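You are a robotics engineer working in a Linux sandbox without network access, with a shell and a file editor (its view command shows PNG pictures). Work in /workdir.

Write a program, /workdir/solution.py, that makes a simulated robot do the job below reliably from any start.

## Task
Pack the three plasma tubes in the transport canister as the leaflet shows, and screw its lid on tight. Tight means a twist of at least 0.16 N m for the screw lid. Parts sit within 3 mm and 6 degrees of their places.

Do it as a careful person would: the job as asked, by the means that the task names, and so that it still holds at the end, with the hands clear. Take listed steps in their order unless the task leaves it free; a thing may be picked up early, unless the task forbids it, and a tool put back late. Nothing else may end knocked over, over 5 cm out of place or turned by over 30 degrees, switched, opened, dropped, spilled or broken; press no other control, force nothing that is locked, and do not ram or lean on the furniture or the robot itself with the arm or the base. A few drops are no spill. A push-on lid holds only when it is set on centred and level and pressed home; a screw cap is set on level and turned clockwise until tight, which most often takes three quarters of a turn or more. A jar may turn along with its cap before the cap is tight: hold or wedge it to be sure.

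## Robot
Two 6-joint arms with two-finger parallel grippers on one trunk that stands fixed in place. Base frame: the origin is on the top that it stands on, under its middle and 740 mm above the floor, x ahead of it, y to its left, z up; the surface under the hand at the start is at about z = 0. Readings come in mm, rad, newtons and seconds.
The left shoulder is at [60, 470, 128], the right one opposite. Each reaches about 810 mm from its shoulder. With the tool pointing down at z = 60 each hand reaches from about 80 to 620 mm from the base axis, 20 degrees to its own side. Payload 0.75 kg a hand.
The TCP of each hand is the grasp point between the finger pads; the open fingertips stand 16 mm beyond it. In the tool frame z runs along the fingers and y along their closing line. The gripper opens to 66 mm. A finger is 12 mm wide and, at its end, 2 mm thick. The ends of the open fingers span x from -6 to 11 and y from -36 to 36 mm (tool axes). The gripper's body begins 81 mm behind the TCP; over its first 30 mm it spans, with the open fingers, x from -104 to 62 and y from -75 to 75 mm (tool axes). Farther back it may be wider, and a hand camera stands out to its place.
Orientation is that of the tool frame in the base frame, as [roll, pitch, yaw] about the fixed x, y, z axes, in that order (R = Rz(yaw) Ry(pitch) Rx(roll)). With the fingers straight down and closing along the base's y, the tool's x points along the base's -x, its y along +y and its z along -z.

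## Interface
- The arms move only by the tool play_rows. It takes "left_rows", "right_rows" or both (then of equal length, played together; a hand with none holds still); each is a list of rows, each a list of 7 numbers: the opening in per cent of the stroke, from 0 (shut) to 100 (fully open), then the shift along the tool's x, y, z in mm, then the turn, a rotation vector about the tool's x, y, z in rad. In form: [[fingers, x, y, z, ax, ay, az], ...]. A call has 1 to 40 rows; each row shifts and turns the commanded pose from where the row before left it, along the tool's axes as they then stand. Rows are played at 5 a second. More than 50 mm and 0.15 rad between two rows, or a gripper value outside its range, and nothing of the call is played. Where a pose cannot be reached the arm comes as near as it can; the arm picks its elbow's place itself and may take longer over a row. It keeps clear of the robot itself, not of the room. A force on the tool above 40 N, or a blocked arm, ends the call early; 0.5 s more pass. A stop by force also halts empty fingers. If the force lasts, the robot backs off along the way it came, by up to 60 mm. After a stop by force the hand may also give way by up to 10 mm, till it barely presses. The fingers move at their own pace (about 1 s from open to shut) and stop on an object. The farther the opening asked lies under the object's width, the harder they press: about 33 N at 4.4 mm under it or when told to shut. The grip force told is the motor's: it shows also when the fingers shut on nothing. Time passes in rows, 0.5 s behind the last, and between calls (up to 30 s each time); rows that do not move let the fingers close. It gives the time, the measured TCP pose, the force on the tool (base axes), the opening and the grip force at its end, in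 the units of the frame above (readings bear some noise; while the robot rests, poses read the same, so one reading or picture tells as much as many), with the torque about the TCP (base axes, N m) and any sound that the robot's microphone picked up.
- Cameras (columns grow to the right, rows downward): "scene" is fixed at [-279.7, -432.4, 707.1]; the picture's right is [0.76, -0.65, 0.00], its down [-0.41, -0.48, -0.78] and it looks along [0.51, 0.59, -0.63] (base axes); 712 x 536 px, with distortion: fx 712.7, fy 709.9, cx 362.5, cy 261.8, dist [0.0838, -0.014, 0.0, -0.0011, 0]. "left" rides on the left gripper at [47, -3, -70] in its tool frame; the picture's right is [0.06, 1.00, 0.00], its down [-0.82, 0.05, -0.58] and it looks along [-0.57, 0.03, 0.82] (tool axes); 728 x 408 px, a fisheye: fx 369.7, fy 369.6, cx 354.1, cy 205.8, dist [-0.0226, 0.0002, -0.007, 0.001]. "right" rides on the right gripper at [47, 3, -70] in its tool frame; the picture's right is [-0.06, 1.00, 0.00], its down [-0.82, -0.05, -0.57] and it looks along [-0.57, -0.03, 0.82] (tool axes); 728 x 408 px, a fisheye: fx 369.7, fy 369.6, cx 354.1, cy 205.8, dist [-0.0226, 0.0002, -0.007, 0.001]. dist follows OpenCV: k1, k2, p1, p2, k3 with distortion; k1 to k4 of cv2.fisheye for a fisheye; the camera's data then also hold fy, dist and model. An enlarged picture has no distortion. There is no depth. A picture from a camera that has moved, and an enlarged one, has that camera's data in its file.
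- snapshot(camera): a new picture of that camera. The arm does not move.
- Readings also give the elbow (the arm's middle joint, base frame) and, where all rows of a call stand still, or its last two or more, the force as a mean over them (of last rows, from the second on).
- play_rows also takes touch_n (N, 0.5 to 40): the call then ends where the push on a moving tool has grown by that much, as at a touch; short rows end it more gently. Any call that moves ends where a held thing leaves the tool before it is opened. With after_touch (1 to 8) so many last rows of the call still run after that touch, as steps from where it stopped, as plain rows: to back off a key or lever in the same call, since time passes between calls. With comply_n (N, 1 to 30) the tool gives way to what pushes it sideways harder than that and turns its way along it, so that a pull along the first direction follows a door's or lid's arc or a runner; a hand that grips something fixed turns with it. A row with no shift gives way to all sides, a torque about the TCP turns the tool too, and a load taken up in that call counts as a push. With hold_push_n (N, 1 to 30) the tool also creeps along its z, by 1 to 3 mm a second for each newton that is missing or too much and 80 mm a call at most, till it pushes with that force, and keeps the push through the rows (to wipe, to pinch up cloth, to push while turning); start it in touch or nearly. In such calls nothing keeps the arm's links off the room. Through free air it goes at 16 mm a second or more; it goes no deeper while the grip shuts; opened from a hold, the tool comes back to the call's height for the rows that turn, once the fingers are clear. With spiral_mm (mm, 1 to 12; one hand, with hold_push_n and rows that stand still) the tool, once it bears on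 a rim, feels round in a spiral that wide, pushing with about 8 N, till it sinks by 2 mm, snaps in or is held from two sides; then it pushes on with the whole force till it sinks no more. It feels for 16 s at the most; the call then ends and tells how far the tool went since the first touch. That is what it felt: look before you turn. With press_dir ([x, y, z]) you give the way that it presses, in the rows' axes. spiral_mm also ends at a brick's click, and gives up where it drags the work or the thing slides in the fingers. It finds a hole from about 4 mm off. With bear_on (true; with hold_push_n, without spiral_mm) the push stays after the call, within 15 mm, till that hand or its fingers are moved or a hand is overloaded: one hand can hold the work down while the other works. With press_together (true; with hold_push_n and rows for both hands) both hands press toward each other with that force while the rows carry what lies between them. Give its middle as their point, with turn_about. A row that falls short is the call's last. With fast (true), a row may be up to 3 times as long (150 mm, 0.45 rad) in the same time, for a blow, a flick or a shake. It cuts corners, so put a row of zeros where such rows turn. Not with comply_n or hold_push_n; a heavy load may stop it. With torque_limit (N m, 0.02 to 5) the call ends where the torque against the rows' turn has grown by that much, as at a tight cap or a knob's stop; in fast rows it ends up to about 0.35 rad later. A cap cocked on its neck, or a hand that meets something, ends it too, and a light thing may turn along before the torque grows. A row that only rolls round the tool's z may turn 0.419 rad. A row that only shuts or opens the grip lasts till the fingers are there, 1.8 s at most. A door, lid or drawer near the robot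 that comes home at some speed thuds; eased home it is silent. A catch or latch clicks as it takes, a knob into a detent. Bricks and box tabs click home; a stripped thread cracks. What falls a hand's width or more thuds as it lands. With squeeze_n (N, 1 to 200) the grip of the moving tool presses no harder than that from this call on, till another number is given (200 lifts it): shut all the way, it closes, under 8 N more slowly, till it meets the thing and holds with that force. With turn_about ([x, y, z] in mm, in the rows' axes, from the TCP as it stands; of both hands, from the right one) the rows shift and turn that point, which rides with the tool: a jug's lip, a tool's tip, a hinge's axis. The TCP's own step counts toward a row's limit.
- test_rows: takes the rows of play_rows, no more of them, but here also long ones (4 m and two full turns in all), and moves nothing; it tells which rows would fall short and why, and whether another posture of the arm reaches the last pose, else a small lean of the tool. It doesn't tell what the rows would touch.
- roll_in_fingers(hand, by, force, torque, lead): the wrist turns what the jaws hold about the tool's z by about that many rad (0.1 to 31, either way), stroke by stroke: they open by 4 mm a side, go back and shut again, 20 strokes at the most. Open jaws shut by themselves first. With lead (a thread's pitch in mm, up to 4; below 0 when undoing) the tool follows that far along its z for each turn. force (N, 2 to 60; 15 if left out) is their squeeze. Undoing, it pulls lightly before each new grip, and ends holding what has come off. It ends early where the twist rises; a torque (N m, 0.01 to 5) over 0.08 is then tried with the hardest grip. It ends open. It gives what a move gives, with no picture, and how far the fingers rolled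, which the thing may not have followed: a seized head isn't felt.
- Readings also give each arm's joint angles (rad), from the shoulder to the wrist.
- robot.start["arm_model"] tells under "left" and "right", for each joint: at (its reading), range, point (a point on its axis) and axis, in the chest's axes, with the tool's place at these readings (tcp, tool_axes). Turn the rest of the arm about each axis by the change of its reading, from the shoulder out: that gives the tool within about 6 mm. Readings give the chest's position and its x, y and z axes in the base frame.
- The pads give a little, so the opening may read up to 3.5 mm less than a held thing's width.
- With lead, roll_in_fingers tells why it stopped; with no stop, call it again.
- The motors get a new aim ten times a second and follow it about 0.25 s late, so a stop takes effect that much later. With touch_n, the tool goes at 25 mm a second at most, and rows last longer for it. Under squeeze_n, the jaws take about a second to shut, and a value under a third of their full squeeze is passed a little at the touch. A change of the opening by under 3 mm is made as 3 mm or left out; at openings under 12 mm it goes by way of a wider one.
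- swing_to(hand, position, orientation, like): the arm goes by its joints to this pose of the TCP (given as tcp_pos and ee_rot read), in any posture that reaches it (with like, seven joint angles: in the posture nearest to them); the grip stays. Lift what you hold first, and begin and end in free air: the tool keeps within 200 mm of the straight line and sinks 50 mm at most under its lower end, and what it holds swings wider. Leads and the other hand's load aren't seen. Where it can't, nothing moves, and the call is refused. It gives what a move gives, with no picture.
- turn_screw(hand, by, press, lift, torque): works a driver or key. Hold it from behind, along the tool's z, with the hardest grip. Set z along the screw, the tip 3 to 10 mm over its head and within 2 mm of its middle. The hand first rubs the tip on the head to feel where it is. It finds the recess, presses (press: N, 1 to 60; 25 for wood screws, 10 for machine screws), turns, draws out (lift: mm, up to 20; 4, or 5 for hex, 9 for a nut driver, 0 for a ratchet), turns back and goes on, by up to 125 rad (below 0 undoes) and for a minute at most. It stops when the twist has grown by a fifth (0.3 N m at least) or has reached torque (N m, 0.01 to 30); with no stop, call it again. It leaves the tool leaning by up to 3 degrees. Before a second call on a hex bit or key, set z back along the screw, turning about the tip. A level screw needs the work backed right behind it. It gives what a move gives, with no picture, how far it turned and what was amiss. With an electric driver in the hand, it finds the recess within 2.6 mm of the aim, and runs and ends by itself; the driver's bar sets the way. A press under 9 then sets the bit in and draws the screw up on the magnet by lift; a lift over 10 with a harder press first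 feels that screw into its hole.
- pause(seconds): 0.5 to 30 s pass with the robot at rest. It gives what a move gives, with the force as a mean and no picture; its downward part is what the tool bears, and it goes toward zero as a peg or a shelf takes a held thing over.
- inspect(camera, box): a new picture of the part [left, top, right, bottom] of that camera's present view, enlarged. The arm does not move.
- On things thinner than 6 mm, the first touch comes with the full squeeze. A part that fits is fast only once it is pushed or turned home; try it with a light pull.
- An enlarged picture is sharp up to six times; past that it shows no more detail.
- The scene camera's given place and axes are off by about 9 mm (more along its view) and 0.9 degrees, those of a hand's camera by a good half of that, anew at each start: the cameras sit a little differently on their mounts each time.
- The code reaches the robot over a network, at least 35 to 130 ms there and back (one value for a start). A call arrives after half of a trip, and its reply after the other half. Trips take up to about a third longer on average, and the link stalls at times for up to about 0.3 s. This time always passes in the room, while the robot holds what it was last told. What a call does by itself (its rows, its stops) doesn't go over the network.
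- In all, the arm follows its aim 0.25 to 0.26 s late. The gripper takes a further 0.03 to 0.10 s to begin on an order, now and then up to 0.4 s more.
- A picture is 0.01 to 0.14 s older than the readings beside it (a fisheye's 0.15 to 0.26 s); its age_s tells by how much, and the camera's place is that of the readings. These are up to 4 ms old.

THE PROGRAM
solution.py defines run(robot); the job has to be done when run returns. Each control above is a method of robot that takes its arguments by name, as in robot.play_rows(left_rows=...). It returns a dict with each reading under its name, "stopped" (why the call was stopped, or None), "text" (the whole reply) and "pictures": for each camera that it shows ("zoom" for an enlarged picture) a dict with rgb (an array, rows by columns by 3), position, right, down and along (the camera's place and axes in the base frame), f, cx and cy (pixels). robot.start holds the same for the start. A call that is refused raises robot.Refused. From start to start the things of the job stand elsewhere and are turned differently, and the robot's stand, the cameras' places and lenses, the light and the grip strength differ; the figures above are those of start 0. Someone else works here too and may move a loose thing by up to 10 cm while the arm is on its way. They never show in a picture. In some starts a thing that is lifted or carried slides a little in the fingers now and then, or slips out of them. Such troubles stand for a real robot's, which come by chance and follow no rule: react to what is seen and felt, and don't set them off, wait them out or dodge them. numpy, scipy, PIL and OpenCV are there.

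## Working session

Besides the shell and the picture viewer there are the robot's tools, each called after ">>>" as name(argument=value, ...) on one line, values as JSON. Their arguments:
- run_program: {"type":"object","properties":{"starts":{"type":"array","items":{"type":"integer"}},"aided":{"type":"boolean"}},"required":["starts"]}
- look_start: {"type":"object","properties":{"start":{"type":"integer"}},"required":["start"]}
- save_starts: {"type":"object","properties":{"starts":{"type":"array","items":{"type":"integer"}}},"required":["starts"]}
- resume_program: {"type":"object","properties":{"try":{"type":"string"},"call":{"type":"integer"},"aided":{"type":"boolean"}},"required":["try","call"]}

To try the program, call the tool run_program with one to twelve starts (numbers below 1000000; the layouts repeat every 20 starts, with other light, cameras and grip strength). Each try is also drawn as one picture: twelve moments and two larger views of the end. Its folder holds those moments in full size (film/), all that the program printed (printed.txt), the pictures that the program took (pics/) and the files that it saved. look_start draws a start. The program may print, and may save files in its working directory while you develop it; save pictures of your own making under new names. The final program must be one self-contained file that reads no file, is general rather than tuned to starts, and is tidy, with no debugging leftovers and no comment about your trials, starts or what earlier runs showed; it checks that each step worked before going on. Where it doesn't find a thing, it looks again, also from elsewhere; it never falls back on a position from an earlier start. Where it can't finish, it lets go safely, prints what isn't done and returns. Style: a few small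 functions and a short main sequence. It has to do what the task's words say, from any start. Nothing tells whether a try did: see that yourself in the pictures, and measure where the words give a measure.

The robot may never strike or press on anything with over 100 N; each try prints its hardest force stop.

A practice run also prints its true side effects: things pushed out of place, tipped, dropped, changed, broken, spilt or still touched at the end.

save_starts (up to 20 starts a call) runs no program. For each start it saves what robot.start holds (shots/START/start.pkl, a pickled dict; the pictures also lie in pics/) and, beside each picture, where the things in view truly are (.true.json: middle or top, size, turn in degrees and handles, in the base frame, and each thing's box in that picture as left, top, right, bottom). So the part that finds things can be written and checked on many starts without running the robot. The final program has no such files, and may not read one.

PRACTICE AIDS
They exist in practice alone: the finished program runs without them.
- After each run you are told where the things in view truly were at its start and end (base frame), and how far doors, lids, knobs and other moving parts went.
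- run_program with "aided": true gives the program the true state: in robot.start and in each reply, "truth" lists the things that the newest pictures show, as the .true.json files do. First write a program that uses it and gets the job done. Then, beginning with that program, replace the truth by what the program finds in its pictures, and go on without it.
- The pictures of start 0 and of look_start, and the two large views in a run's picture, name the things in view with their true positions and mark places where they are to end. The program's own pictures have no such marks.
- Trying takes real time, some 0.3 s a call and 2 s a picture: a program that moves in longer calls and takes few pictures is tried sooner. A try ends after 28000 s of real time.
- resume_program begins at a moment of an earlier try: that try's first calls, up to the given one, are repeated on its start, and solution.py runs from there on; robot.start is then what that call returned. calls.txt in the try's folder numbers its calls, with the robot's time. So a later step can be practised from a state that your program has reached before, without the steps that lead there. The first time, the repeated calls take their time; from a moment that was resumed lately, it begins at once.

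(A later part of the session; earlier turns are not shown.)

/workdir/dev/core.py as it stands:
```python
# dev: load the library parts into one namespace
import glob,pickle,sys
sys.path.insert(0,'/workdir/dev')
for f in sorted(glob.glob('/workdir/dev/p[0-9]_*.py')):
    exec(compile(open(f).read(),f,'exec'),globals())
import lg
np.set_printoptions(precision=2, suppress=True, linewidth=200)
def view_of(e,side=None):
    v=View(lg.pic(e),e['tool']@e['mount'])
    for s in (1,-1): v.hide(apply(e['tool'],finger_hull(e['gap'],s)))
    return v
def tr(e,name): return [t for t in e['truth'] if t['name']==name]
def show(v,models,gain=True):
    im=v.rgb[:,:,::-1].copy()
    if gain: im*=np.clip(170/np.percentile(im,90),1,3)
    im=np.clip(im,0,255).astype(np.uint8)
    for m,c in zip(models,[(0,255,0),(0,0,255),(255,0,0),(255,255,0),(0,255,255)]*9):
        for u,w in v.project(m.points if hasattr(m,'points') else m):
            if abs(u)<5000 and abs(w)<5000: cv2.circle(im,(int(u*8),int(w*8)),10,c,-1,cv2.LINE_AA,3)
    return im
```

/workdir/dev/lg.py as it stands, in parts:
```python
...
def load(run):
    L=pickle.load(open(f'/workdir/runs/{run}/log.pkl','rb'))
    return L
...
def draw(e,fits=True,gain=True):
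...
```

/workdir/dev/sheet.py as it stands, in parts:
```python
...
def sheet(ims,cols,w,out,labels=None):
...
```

>>> run_program(starts=[20,21,22,23,24,25,26,27,28,29], aided=true)

```text
start 20: the program ran to its end; ended at 24 s after 20 calls; force stops 0; side effects: none; picture: runs/022_start20/film.png
truly, at the start (base frame, mm): transport canister middle [179.0, 17.0, 31.0], turned -112.0 degrees; absorbent pad middle [112.0, 249.0, 18.0], turned -91.0 degrees; foam insert middle [262.0, 267.0, 25.0], turned 132.0 degrees; plasma tube middle [110.0, 179.0, 51.0], turned -91.0 degrees; plasma tube middle [150.0, 178.0, 51.0], turned -91.0 degrees; plasma tube middle [190.0, 177.0, 51.0], turned -91.0 degrees; screw lid middle [245.0, -232.0, 30.0], turned 177.0 degrees; canister leaflet middle [429.0, -20.0, 133.0], turned -111.0 degrees; lid board middle [142.0, -187.0, 7.0], turned -99.0 degrees; tube board middle [146.0, 218.0, 19.0], turned -91.0 degrees
truly, at the end (base frame, mm): transport canister middle [179.0, 17.0, 31.0], turned -112.0 degrees; absorbent pad middle [112.0, 249.0, 18.0], turned -91.0 degrees; foam insert middle [262.0, 267.0, 25.0], turned 132.0 degrees; plasma tube middle [110.0, 179.0, 51.0], turned -91.0 degrees; plasma tube middle [150.0, 178.0, 51.0], turned -91.0 degrees; plasma tube middle [190.0, 177.0, 51.0], turned -91.0 degrees; screw lid middle [245.0, -232.0, 30.0], turned 177.0 degrees; tube board middle [146.0, 218.0, 19.0], turned -91.0 degrees; lid board middle [142.0, -187.0, 7.0], turned -99.0 degrees

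start 21: the program ran to its end; ended at 25 s after 20 calls; force stops 0; side effects: none; picture: runs/022_start21/film.png
truly, at the start (base frame, mm): transport canister middle [171.0, -18.0, 31.0], turned -104.0 degrees; absorbent pad middle [112.0, 268.0, 18.0], turned -95.0 degrees; foam insert middle [234.0, 326.0, 25.0], turned 176.0 degrees; plasma tube middle [105.0, 199.0, 51.0], turned -95.0 degrees; plasma tube middle [145.0, 195.0, 51.0], turned -95.0 degrees; plasma tube middle [185.0, 192.0, 51.0], turned -95.0 degrees; screw lid middle [130.0, -248.0, 41.0], turned -73.0 degrees; canister leaflet middle [383.0, 17.0, 133.0], turned -93.0 degrees; lid board middle [126.0, -206.0, 7.0], turned -117.0 degrees; tube board middle [144.0, 235.0, 19.0], turned -95.0 degrees
truly, at the end (base frame, mm): transport canister middle [171.0, -18.0, 31.0], turned -104.0 degrees; absorbent pad middle [112.0, 268.0, 18.0], turned -95.0 degrees; foam insert middle [234.0, 326.0, 25.0], turned 176.0 degrees; plasma tube middle [105.0, 199.0, 51.0], turned -95.0 degrees; plasma tube middle [145.0, 195.0, 51.0], turned -95.0 degrees; plasma tube middle [185.0, 192.0, 51.0], turned -95.0 degrees; screw lid middle [130.0, -248.0, 41.0], turned -73.0 degrees; tube board middle [144.0, 235.0, 19.0], turned -95.0 degrees; lid board middle [126.0, -206.0, 7.0], turned -117.0 degrees; canister leaflet middle [383.0, 17.0, 133.0], turned -93.0 degrees

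start 22: the program ran to its end; ended at 24 s after 20 calls; force stops 0; side effects: none; picture: runs/022_start22/film.png
truly, at the start (base frame, mm): transport canister middle [101.0, -89.0, 31.0], turned -127.0 degrees; absorbent pad middle [43.0, 230.0, 18.0], turned 20.0 degrees; foam insert middle [175.0, 271.0, 30.0], turned -48.0 degrees; plasma tube middle [88.0, 132.0, 51.0], turned -87.0 degrees; plasma tube middle [128.0, 134.0, 51.0], turned -87.0 degrees; plasma tube middle [168.0, 136.0, 51.0], turned -87.0 degrees; screw lid middle [131.0, -206.0, 34.0], turned -111.0 degrees; canister leaflet middle [355.0, -152.0, 133.0], turned -84.0 degrees; tube board middle [121.0, 174.0, 19.0], turned -87.0 degrees; lid board middle [51.0, -278.0, 7.0], turned -78.0 degrees
truly, at the end (base frame, mm): transport canister middle [101.0, -89.0, 31.0], turned -127.0 degrees; absorbent pad middle [43.0, 230.0, 18.0], turned 20.0 degrees; foam insert middle [175.0, 271.0, 30.0], turned -48.0 degrees; plasma tube middle [88.0, 132.0, 51.0], turned -87.0 degrees; plasma tube middle [128.0, 134.0, 51.0], turned -87.0 degrees; plasma tube middle [168.0, 136.0, 51.0], turned -87.0 degrees; screw lid middle [131.0, -206.0, 34.0], turned -111.0 degrees; lid board middle [51.0, -278.0, 7.0], turned -78.0 degrees; canister leaflet middle [355.0, -152.0, 133.0], turned -84.0 degrees; tube board middle [121.0, 174.0, 19.0], turned -87.0 degrees

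start 23: the program ran to its end; ended at 25 s after 20 calls; force stops 0; side effects: none; picture: runs/022_start23/film.png
truly, at the start (base frame, mm): transport canister middle [117.0, -16.0, 31.0], turned -97.0 degrees; absorbent pad middle [20.0, 264.0, 18.0], turned 94.0 degrees; foam insert middle [203.0, 276.0, 30.0], turned 45.0 degrees; plasma tube middle [63.0, 170.0, 51.0], turned -90.0 degrees; plasma tube middle [103.0, 170.0, 51.0], turned -90.0 degrees; plasma tube middle [143.0, 170.0, 51.0], turned -90.0 degrees; screw lid middle [160.0, -145.0, 38.0], turned -35.0 degrees; tube board middle [98.0, 210.0, 19.0], turned -90.0 degrees; canister leaflet middle [399.0, 15.0, 133.0], turned -106.0 degrees
truly, at the end (base frame, mm): transport canister middle [117.0, -16.0, 31.0], turned -97.0 degrees; absorbent pad middle [20.0, 264.0, 18.0], turned 94.0 degrees; foam insert middle [203.0, 276.0, 30.0], turned 45.0 degrees; plasma tube middle [63.0, 170.0, 51.0], turned -90.0 degrees; plasma tube middle [103.0, 170.0, 51.0], turned -90.0 degrees; plasma tube middle [143.0, 170.0, 51.0], turned -90.0 degrees; screw lid middle [160.0, -145.0, 38.0], turned -35.0 degrees; tube board middle [98.0, 210.0, 19.0], turned -90.0 degrees; lid board middle [108.0, -186.0, 7.0], turned -123.0 degrees; canister leaflet middle [399.0, 15.0, 133.0], turned -106.0 degrees

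start 24: the program ran to its end; ended at 24 s after 20 calls; force stops 0; side effects: none; picture: runs/022_start24/film.png
truly, at the start (base frame, mm): transport canister middle [138.0, 3.0, 31.0], turned -81.0 degrees; absorbent pad middle [25.0, 285.0, 15.0], turned -113.0 degrees; foam insert middle [229.0, 280.0, 25.0], turned -86.0 degrees; plasma tube middle [40.0, 155.0, 51.0], turned -98.0 degrees; plasma tube middle [80.0, 149.0, 51.0], turned -98.0 degrees; plasma tube middle [119.0, 143.0, 51.0], turned -98.0 degrees; screw lid middle [57.0, -234.0, 41.0], turned -101.0 degrees; canister leaflet middle [368.0, 79.0, 133.0], turned -90.0 degrees; lid board middle [51.0, -180.0, 7.0], turned -56.0 degrees; tube board middle [80.0, 189.0, 19.0], turned -98.0 degrees
truly, at the end (base frame, mm): transport canister middle [138.0, 3.0, 31.0], turned -81.0 degrees; absorbent pad middle [25.0, 285.0, 15.0], turned -113.0 degrees; foam insert middle [229.0, 280.0, 25.0], turned -86.0 degrees; plasma tube middle [40.0, 155.0, 51.0], turned -98.0 degrees; plasma tube middle [80.0, 149.0, 51.0], turned -98.0 degrees; plasma tube middle [119.0, 143.0, 51.0], turned -98.0 degrees; screw lid middle [57.0, -234.0, 41.0], turned -101.0 degrees; tube board middle [80.0, 189.0, 19.0], turned -98.0 degrees; lid board middle [51.0, -180.0, 7.0], turned -56.0 degrees; canister leaflet middle [368.0, 79.0, 133.0], turned -90.0 degrees

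start 25: the program ran to its end; ended at 24 s after 20 calls; force stops 0; side effects: none; picture: runs/022_start25/film.png
truly, at the start (base frame, mm): transport canister middle [112.0, -29.0, 31.0], turned -83.0 degrees; absorbent pad middle [55.0, 135.0, 15.0], turned 136.0 degrees; foam insert middle [173.0, 279.0, 25.0], turned 34.0 degrees; plasma tube middle [112.0, 108.0, 51.0], turned -96.0 degrees; plasma tube middle [151.0, 104.0, 51.0], turned -96.0 degrees; plasma tube middle [191.0, 100.0, 51.0], turned -96.0 degrees; screw lid middle [78.0, -293.0, 37.0], turned -110.0 degrees; canister leaflet middle [380.0, 60.0, 133.0], turned -91.0 degrees; tube board middle [151.0, 144.0, 19.0], turned -96.0 degrees; lid board middle [29.0, -246.0, 7.0], turned -81.0 degrees
truly, at the end (base frame, mm): transport canister middle [112.0, -29.0, 31.0], turned -83.0 degrees; absorbent pad middle [55.0, 135.0, 15.0], turned 136.0 degrees; foam insert middle [173.0, 279.0, 25.0], turned 34.0 degrees; plasma tube middle [112.0, 108.0, 51.0], turned -96.0 degrees; plasma tube middle [151.0, 104.0, 51.0], turned -96.0 degrees; plasma tube middle [191.0, 100.0, 51.0], turned -96.0 degrees; screw lid middle [78.0, -293.0, 37.0], turned -110.0 degrees; lid board middle [29.0, -246.0, 7.0], turned -81.0 degrees; tube board middle [151.0, 144.0, 19.0], turned -96.0 degrees; canister leaflet middle [380.0, 60.0, 133.0], turned -91.0 degrees

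start 26: the program ran to its end; ended at 24 s after 20 calls; force stops 0; side effects: none; picture: runs/022_start26/film.png
truly, at the start (base frame, mm): transport canister middle [126.0, -59.0, 31.0], turned -69.0 degrees; absorbent pad middle [21.0, 148.0, 18.0], turned -151.0 degrees; foam insert middle [176.0, 287.0, 30.0], turned -25.0 degrees; plasma tube middle [75.0, 129.0, 51.0], turned -76.0 degrees; plasma tube middle [114.0, 138.0, 51.0], turned -76.0 degrees; plasma tube middle [153.0, 148.0, 51.0], turned -76.0 degrees; screw lid middle [93.0, -288.0, 37.0], turned 121.0 degrees; canister leaflet middle [390.0, -60.0, 133.0], turned -102.0 degrees; tube board middle [100.0, 176.0, 19.0], turned -76.0 degrees; lid board middle [146.0, -245.0, 7.0], turned -94.0 degrees
truly, at the end (base frame, mm): transport canister middle [126.0, -59.0, 31.0], turned -69.0 degrees; absorbent pad middle [21.0, 148.0, 18.0], turned -151.0 degrees; foam insert middle [176.0, 287.0, 30.0], turned -25.0 degrees; plasma tube middle [75.0, 129.0, 51.0], turned -76.0 degrees; plasma tube middle [114.0, 138.0, 51.0], turned -76.0 degrees; plasma tube middle [153.0, 148.0, 51.0], turned -76.0 degrees; screw lid middle [93.0, -288.0, 37.0], turned 121.0 degrees; lid board middle [146.0, -245.0, 7.0], turned -94.0 degrees; tube board middle [100.0, 176.0, 19.0], turned -76.0 degrees; canister leaflet middle [390.0, -60.0, 133.0], turned -102.0 degrees

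start 27: the program ran to its end; ended at 26 s after 20 calls; force stops 0; side effects: none; picture: runs/022_start27/film.png
truly, at the start (base frame, mm): transport canister middle [150.0, -119.0, 31.0], turned -106.0 degrees; absorbent pad middle [67.0, 121.0, 18.0], turned 168.0 degrees; foam insert middle [247.0, 203.0, 25.0], turned -126.0 degrees; plasma tube middle [108.0, 73.0, 51.0], turned -92.0 degrees; plasma tube middle [148.0, 72.0, 51.0], turned -92.0 degrees; plasma tube middle [188.0, 70.0, 51.0], turned -92.0 degrees; screw lid middle [94.0, -244.0, 35.0], turned 95.0 degrees; canister leaflet middle [413.0, -137.0, 133.0], turned -104.0 degrees; tube board middle [144.0, 112.0, 19.0], turned -92.0 degrees; lid board middle [161.0, -302.0, 7.0], turned -96.0 degrees
truly, at the end (base frame, mm): transport canister middle [150.0, -119.0, 31.0], turned -106.0 degrees; absorbent pad middle [67.0, 121.0, 18.0], turned 168.0 degrees; foam insert middle [247.0, 203.0, 25.0], turned -126.0 degrees; plasma tube middle [108.0, 73.0, 51.0], turned -92.0 degrees; plasma tube middle [148.0, 72.0, 51.0], turned -92.0 degrees; plasma tube middle [188.0, 70.0, 51.0], turned -92.0 degrees; screw lid middle [94.0, -244.0, 35.0], turned 95.0 degrees; lid board middle [161.0, -302.0, 7.0], turned -96.0 degrees; canister leaflet middle [413.0, -137.0, 133.0], turned -104.0 degrees; tube board middle [144.0, 112.0, 19.0], turned -92.0 degrees

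start 28: the program ran to its end; ended at 26 s after 20 calls; force stops 0; side effects: none; picture: runs/022_start28/film.png
truly, at the start (base frame, mm): transport canister middle [162.0, 31.0, 31.0], turned -67.0 degrees; absorbent pad middle [141.0, 259.0, 17.0], turned 109.0 degrees; foam insert middle [274.0, 290.0, 25.0], turned 178.0 degrees; plasma tube middle [64.0, 152.0, 51.0], turned -102.0 degrees; plasma tube middle [103.0, 144.0, 51.0], turned -102.0 degrees; plasma tube middle [142.0, 136.0, 51.0], turned -102.0 degrees; screw lid middle [167.0, -134.0, 30.0], turned 175.0 degrees; canister leaflet middle [452.0, -41.0, 133.0], turned -77.0 degrees; lid board middle [146.0, -223.0, 7.0], turned -95.0 degrees; tube board middle [106.0, 184.0, 19.0], turned -102.0 degrees
truly, at the end (base frame, mm): transport canister middle [162.0, 31.0, 31.0], turned -67.0 degrees; absorbent pad middle [141.0, 259.0, 17.0], turned 109.0 degrees; foam insert middle [274.0, 290.0, 25.0], turned 178.0 degrees; plasma tube middle [64.0, 152.0, 51.0], turned -102.0 degrees; plasma tube middle [103.0, 144.0, 51.0], turned -102.0 degrees; plasma tube middle [142.0, 136.0, 51.0], turned -102.0 degrees; screw lid middle [167.0, -134.0, 30.0], turned 175.0 degrees; lid board middle [146.0, -223.0, 7.0], turned -95.0 degrees; tube board middle [106.0, 184.0, 19.0], turned -102.0 degrees; canister leaflet middle [452.0, -41.0, 133.0], turned -77.0 degrees

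start 29: the program ran to its end; ended at 24 s after 20 calls; force stops 0; side effects: none; picture: runs/022_start29/film.png
truly, at the start (base frame, mm): transport canister middle [193.0, -27.0, 31.0], turned -59.0 degrees; absorbent pad middle [131.0, 274.0, 16.0], turned -120.0 degrees; foam insert middle [206.0, 262.0, 32.0], turned 123.0 degrees; plasma tube middle [55.0, 168.0, 51.0], turned -104.0 degrees; plasma tube middle [94.0, 159.0, 51.0], turned -104.0 degrees; plasma tube middle [133.0, 149.0, 51.0], turned -104.0 degrees; screw lid middle [97.0, -212.0, 35.0], turned 167.0 degrees; canister leaflet middle [411.0, 51.0, 133.0], turned -80.0 degrees; lid board middle [180.0, -197.0, 7.0], turned -118.0 degrees; tube board middle [99.0, 199.0, 19.0], turned -104.0 degrees
truly, at the end (base frame, mm): transport canister middle [193.0, -27.0, 31.0], turned -59.0 degrees; absorbent pad middle [131.0, 274.0, 16.0], turned -120.0 degrees; foam insert middle [206.0, 262.0, 32.0], turned 123.0 degrees; plasma tube middle [55.0, 168.0, 51.0], turned -104.0 degrees; plasma tube middle [94.0, 159.0, 51.0], turned -104.0 degrees; plasma tube middle [133.0, 149.0, 51.0], turned -104.0 degrees; screw lid middle [97.0, -212.0, 35.0], turned 167.0 degrees; lid board middle [180.0, -197.0, 7.0], turned -118.0 degrees; tube board middle [99.0, 199.0, 19.0], turned -104.0 degrees; canister leaflet middle [411.0, 51.0, 133.0], turned -80.0 degrees
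```

>>> run_program(starts=[30,31,32,33,34,35,36,37,38,39], aided=true)

```text
start 30: the program ran to its end; ended at 24 s after 20 calls; force stops 0; side effects: none; picture: runs/023_start30/film.png
truly, at the start (base frame, mm): transport canister middle [184.0, 5.0, 31.0], turned -82.0 degrees; absorbent pad middle [77.0, 278.0, 18.0], turned 103.0 degrees; foam insert middle [258.0, 293.0, 25.0], turned 90.0 degrees; plasma tube middle [113.0, 170.0, 51.0], turned -90.0 degrees; plasma tube middle [153.0, 170.0, 51.0], turned -90.0 degrees; plasma tube middle [193.0, 170.0, 51.0], turned -90.0 degrees; screw lid middle [173.0, -202.0, 36.0], turned 42.0 degrees; canister leaflet middle [401.0, -26.0, 133.0], turned -96.0 degrees; tube board middle [148.0, 210.0, 19.0], turned -90.0 degrees; lid board middle [98.0, -176.0, 7.0], turned -75.0 degrees
truly, at the end (base frame, mm): transport canister middle [184.0, 5.0, 31.0], turned -82.0 degrees; absorbent pad middle [77.0, 278.0, 18.0], turned 103.0 degrees; foam insert middle [258.0, 293.0, 25.0], turned 90.0 degrees; plasma tube middle [113.0, 170.0, 51.0], turned -90.0 degrees; plasma tube middle [153.0, 170.0, 51.0], turned -90.0 degrees; plasma tube middle [193.0, 170.0, 51.0], turned -90.0 degrees; screw lid middle [173.0, -202.0, 36.0], turned 42.0 degrees; tube board middle [148.0, 210.0, 19.0], turned -90.0 degrees; lid board middle [98.0, -176.0, 7.0], turned -75.0 degrees; canister leaflet middle [401.0, -26.0, 133.0], turned -96.0 degrees

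start 31: the program ran to its end; ended at 26 s after 20 calls; force stops 0; side effects: none; picture: runs/023_start31/film.png
truly, at the start (base frame, mm): transport canister middle [88.0, 46.0, 31.0], turned -89.0 degrees; absorbent pad middle [3.0, 279.0, 18.0], turned -17.0 degrees; foam insert middle [189.0, 349.0, 30.0], turned 161.0 degrees; plasma tube middle [50.0, 220.0, 51.0], turned -90.0 degrees; plasma tube middle [90.0, 220.0, 51.0], turned -90.0 degrees; plasma tube middle [130.0, 220.0, 51.0], turned -90.0 degrees; screw lid middle [66.0, -110.0, 41.0], turned 85.0 degrees; canister leaflet middle [355.0, -45.0, 133.0], turned -84.0 degrees
truly, at the end (base frame, mm): transport canister middle [88.0, 46.0, 31.0], turned -89.0 degrees; absorbent pad middle [3.0, 279.0, 18.0], turned -17.0 degrees; foam insert middle [189.0, 349.0, 30.0], turned 161.0 degrees; plasma tube middle [50.0, 220.0, 51.0], turned -90.0 degrees; plasma tube middle [90.0, 220.0, 51.0], turned -90.0 degrees; plasma tube middle [130.0, 220.0, 51.0], turned -90.0 degrees; screw lid middle [66.0, -110.0, 41.0], turned 85.0 degrees; tube board middle [85.0, 260.0, 19.0], turned -90.0 degrees; lid board middle [33.0, -140.0, 7.0], turned -90.0 degrees; canister leaflet middle [355.0, -45.0, 133.0], turned -84.0 degrees

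start 32: the program ran to its end; ended at 25 s after 20 calls; force stops 0; side effects: none; picture: runs/023_start32/film.png
truly, at the start (base frame, mm): transport canister middle [202.0, -77.0, 31.0], turned -88.0 degrees; absorbent pad middle [63.0, 179.0, 18.0], turned -175.0 degrees; foam insert middle [255.0, 224.0, 25.0], turned -41.0 degrees; plasma tube middle [110.0, 120.0, 51.0], turned -91.0 degrees; plasma tube middle [150.0, 120.0, 51.0], turned -91.0 degrees; plasma tube middle [190.0, 119.0, 51.0], turned -91.0 degrees; screw lid middle [171.0, -190.0, 42.0], turned 57.0 degrees; canister leaflet middle [447.0, -103.0, 133.0], turned -85.0 degrees; lid board middle [186.0, -225.0, 7.0], turned -108.0 degrees; tube board middle [145.0, 160.0, 19.0], turned -91.0 degrees
truly, at the end (base frame, mm): transport canister middle [202.0, -77.0, 31.0], turned -88.0 degrees; absorbent pad middle [63.0, 179.0, 18.0], turned -175.0 degrees; foam insert middle [255.0, 224.0, 25.0], turned -41.0 degrees; plasma tube middle [110.0, 120.0, 51.0], turned -91.0 degrees; plasma tube middle [150.0, 120.0, 51.0], turned -91.0 degrees; plasma tube middle [190.0, 119.0, 51.0], turned -91.0 degrees; screw lid middle [173.0, -189.0, 42.0], turned 56.0 degrees; lid board middle [189.0, -225.0, 7.0], turned -110.0 degrees; tube board middle [145.0, 160.0, 19.0], turned -91.0 degrees; canister leaflet middle [447.0, -103.0, 133.0], turned -85.0 degrees

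start 33: the program ran to its end; ended at 26 s after 20 calls; force stops 0; side effects: none; picture: runs/023_start33/film.png
truly, at the start (base frame, mm): transport canister middle [170.0, 76.0, 31.0], turned -75.0 degrees; absorbent pad middle [165.0, 334.0, 17.0], turned 12.0 degrees; foam insert middle [242.0, 364.0, 30.0], turned -2.0 degrees; plasma tube middle [163.0, 212.0, 51.0], turned -79.0 degrees; plasma tube middle [202.0, 220.0, 51.0], turned -79.0 degrees; plasma tube middle [241.0, 227.0, 51.0], turned -79.0 degrees; screw lid middle [142.0, -159.0, 38.0], turned -58.0 degrees; tube board middle [190.0, 258.0, 19.0], turned -79.0 degrees; lid board middle [203.0, -122.0, 7.0], turned -70.0 degrees
truly, at the end (base frame, mm): transport canister middle [170.0, 76.0, 31.0], turned -75.0 degrees; absorbent pad middle [165.0, 334.0, 17.0], turned 12.0 degrees; foam insert middle [242.0, 364.0, 30.0], turned -2.0 degrees; plasma tube middle [163.0, 212.0, 51.0], turned -79.0 degrees; plasma tube middle [202.0, 220.0, 51.0], turned -79.0 degrees; plasma tube middle [241.0, 227.0, 51.0], turned -79.0 degrees; screw lid middle [142.0, -159.0, 38.0], turned -58.0 degrees; tube board middle [190.0, 258.0, 19.0], turned -79.0 degrees; lid board middle [203.0, -122.0, 7.0], turned -70.0 degrees; canister leaflet middle [425.0, -22.0, 133.0], turned -84.0 degrees

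start 34: the program ran to its end; ended at 26 s after 20 calls; force stops 0; side effects: none; picture: runs/023_start34/film.png
truly, at the start (base frame, mm): transport canister middle [146.0, 59.0, 31.0], turned -87.0 degrees; absorbent pad middle [33.0, 186.0, 17.0], turned 175.0 degrees; foam insert middle [168.0, 372.0, 25.0], turned -3.0 degrees; plasma tube middle [87.0, 193.0, 51.0], turned -84.0 degrees; plasma tube middle [127.0, 197.0, 51.0], turned -84.0 degrees; plasma tube middle [167.0, 201.0, 51.0], turned -84.0 degrees; screw lid middle [54.0, -89.0, 37.0], turned -166.0 degrees; tube board middle [118.0, 236.0, 19.0], turned -84.0 degrees
truly, at the end (base frame, mm): transport canister middle [146.0, 59.0, 31.0], turned -87.0 degrees; absorbent pad middle [33.0, 186.0, 17.0], turned 175.0 degrees; foam insert middle [168.0, 372.0, 25.0], turned -3.0 degrees; plasma tube middle [87.0, 193.0, 51.0], turned -84.0 degrees; plasma tube middle [127.0, 197.0, 51.0], turned -84.0 degrees; plasma tube middle [167.0, 201.0, 51.0], turned -84.0 degrees; screw lid middle [54.0, -89.0, 37.0], turned -166.0 degrees; tube board middle [118.0, 236.0, 19.0], turned -84.0 degrees; lid board middle [62.0, -157.0, 7.0], turned -125.0 degrees; canister leaflet middle [396.0, -6.0, 133.0], turned -93.0 degrees

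start 35: the program ran to its end; ended at 25 s after 20 calls; force stops 0; side effects: none; picture: runs/023_start35/film.png
truly, at the start (base frame, mm): transport canister middle [143.0, -28.0, 31.0], turned -81.0 degrees; absorbent pad middle [67.0, 139.0, 15.0], turned 108.0 degrees; foam insert middle [229.0, 290.0, 32.0], turned 111.0 degrees; plasma tube middle [128.0, 165.0, 51.0], turned -92.0 degrees; plasma tube middle [168.0, 164.0, 51.0], turned -92.0 degrees; plasma tube middle [208.0, 162.0, 51.0], turned -92.0 degrees; screw lid middle [247.0, -176.0, 30.0], turned 94.0 degrees; canister leaflet middle [438.0, -18.0, 133.0], turned -80.0 degrees; lid board middle [151.0, -171.0, 7.0], turned -88.0 degrees; tube board middle [164.0, 204.0, 19.0], turned -92.0 degrees
truly, at the end (base frame, mm): transport canister middle [143.0, -28.0, 31.0], turned -81.0 degrees; absorbent pad middle [67.0, 139.0, 15.0], turned 108.0 degrees; foam insert middle [229.0, 290.0, 32.0], turned 111.0 degrees; plasma tube middle [128.0, 165.0, 51.0], turned -92.0 degrees; plasma tube middle [168.0, 164.0, 51.0], turned -92.0 degrees; plasma tube middle [208.0, 162.0, 51.0], turned -92.0 degrees; screw lid middle [247.0, -176.0, 30.0], turned 94.0 degrees; tube board middle [164.0, 204.0, 19.0], turned -92.0 degrees; lid board middle [151.0, -171.0, 7.0], turned -88.0 degrees

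start 36: the program ran to its end; ended at 24 s after 20 calls; force stops 0; side effects: none; picture: runs/023_start36/film.png
truly, at the start (base frame, mm): transport canister middle [140.0, 2.0, 31.0], turned -104.0 degrees; absorbent pad middle [85.0, 229.0, 18.0], turned -82.0 degrees; foam insert middle [269.0, 235.0, 25.0], turned -66.0 degrees; plasma tube middle [95.0, 160.0, 51.0], turned -82.0 degrees; plasma tube middle [135.0, 165.0, 51.0], turned -82.0 degrees; plasma tube middle [174.0, 171.0, 51.0], turned -82.0 degrees; screw lid middle [89.0, -220.0, 41.0], turned -30.0 degrees; canister leaflet middle [383.0, -36.0, 133.0], turned -96.0 degrees; tube board middle [124.0, 204.0, 19.0], turned -82.0 degrees; lid board middle [114.0, -198.0, 7.0], turned -76.0 degrees
truly, at the end (base frame, mm): transport canister middle [140.0, 2.0, 31.0], turned -104.0 degrees; absorbent pad middle [85.0, 229.0, 18.0], turned -82.0 degrees; foam insert middle [269.0, 235.0, 25.0], turned -66.0 degrees; plasma tube middle [95.0, 160.0, 51.0], turned -82.0 degrees; plasma tube middle [135.0, 165.0, 51.0], turned -82.0 degrees; plasma tube middle [174.0, 171.0, 51.0], turned -82.0 degrees; screw lid middle [89.0, -220.0, 41.0], turned -30.0 degrees; tube board middle [124.0, 204.0, 19.0], turned -82.0 degrees; lid board middle [114.0, -198.0, 7.0], turned -76.0 degrees; canister leaflet middle [383.0, -36.0, 133.0], turned -96.0 degrees

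start 37: the program ran to its end; ended at 25 s after 18 calls; force stops 0; side effects: none; picture: runs/023_start37/film.png
truly, at the start (base frame, mm): transport canister middle [207.0, -105.0, 31.0], turned -64.0 degrees; absorbent pad middle [120.0, 122.0, 18.0], turned -80.0 degrees; foam insert middle [212.0, 204.0, 30.0], turned -32.0 degrees; plasma tube middle [132.0, 53.0, 51.0], turned -80.0 degrees; plasma tube middle [172.0, 60.0, 51.0], turned -80.0 degrees; plasma tube middle [211.0, 67.0, 51.0], turned -80.0 degrees; screw lid middle [100.0, -273.0, 37.0], turned 74.0 degrees; canister leaflet middle [387.0, -147.0, 133.0], turned -87.0 degrees; tube board middle [160.0, 99.0, 19.0], turned -80.0 degrees; lid board middle [176.0, -276.0, 7.0], turned -104.0 degrees
truly, at the end (base frame, mm): transport canister middle [207.0, -105.0, 31.0], turned -64.0 degrees; absorbent pad middle [120.0, 122.0, 18.0], turned -80.0 degrees; foam insert middle [212.0, 204.0, 30.0], turned -32.0 degrees; plasma tube middle [132.0, 53.0, 51.0], turned -80.0 degrees; plasma tube middle [172.0, 60.0, 51.0], turned -80.0 degrees; plasma tube middle [211.0, 67.0, 51.0], turned -80.0 degrees; screw lid middle [100.0, -273.0, 37.0], turned 74.0 degrees; lid board middle [176.0, -276.0, 7.0], turned -104.0 degrees; canister leaflet middle [387.0, -147.0, 133.0], turned -87.0 degrees; tube board middle [160.0, 99.0, 19.0], turned -80.0 degrees

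start 38: the program ran to its end; ended at 26 s after 20 calls; force stops 0; side effects: none; picture: runs/023_start38/film.png
truly, at the start (base frame, mm): transport canister middle [146.0, 54.0, 31.0], turned -119.0 degrees; absorbent pad middle [106.0, 338.0, 17.0], turned -115.0 degrees; foam insert middle [208.0, 324.0, 30.0], turned -13.0 degrees; plasma tube middle [63.0, 220.0, 51.0], turned -90.0 degrees; plasma tube middle [103.0, 220.0, 51.0], turned -90.0 degrees; plasma tube middle [143.0, 220.0, 51.0], turned -90.0 degrees; screw lid middle [103.0, -133.0, 41.0], turned -116.0 degrees; tube board middle [98.0, 260.0, 19.0], turned -90.0 degrees
truly, at the end (base frame, mm): transport canister middle [146.0, 54.0, 31.0], turned -119.0 degrees; absorbent pad middle [106.0, 338.0, 17.0], turned -115.0 degrees; foam insert middle [208.0, 324.0, 30.0], turned -13.0 degrees; plasma tube middle [63.0, 220.0, 51.0], turned -90.0 degrees; plasma tube middle [103.0, 220.0, 51.0], turned -90.0 degrees; plasma tube middle [143.0, 220.0, 51.0], turned -90.0 degrees; screw lid middle [103.0, -133.0, 41.0], turned -116.0 degrees; tube board middle [98.0, 260.0, 19.0], turned -90.0 degrees; lid board middle [55.0, -128.0, 7.0], turned -94.0 degrees; canister leaflet middle [384.0, -32.0, 133.0], turned -80.0 degrees

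start 39: the program ran to its end; ended at 26 s after 20 calls; force stops 0; side effects: none; picture: runs/023_start39/film.png
truly, at the start (base frame, mm): transport canister middle [134.0, 26.0, 31.0], turned -62.0 degrees; absorbent pad middle [7.0, 259.0, 16.0], turned 173.0 degrees; foam insert middle [200.0, 306.0, 25.0], turned 158.0 degrees; plasma tube middle [63.0, 170.0, 51.0], turned -90.0 degrees; plasma tube middle [103.0, 170.0, 51.0], turned -90.0 degrees; plasma tube middle [143.0, 170.0, 51.0], turned -90.0 degrees; screw lid middle [49.0, -191.0, 35.0], turned -135.0 degrees; canister leaflet middle [370.0, 83.0, 133.0], turned -95.0 degrees; tube board middle [98.0, 210.0, 19.0], turned -90.0 degrees
truly, at the end (base frame, mm): transport canister middle [134.0, 26.0, 31.0], turned -62.0 degrees; absorbent pad middle [7.0, 259.0, 16.0], turned 173.0 degrees; foam insert middle [200.0, 306.0, 25.0], turned 158.0 degrees; plasma tube middle [63.0, 170.0, 51.0], turned -90.0 degrees; plasma tube middle [103.0, 170.0, 51.0], turned -90.0 degrees; plasma tube middle [143.0, 170.0, 51.0], turned -90.0 degrees; screw lid middle [49.0, -191.0, 35.0], turned -135.0 degrees; tube board middle [98.0, 210.0, 19.0], turned -90.0 degrees; lid board middle [127.0, -142.0, 7.0], turned -98.0 degrees; canister leaflet middle [370.0, 83.0, 133.0], turned -95.0 degrees
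```

```bash
cd /workdir; cat > tmp/w.py <<'EOF'
exec(open('/workdir/dev/core.py').read())
ims=[];tags=[]
for s in (20,22,25,27,28,31,34,37):
    L=lg.load(('022' if s<30 else '023')+f'_start{s}')
    W=[e for e in L if e.get('tag')=='wide']
    for e in W[:3]: ims.append(lg.draw(e,False,False)); tags.append(str(s))
lg.sheet(ims,6,320,'/workdir/tmp/s.png',tags)
EOF
python3 tmp/w.py; cat runs/02[23]_*/say.txt | grep -v '\] \[' | cut -c1-60 | awk '{print $3}' | sort | uniq -c
```

```text
(no output)
```

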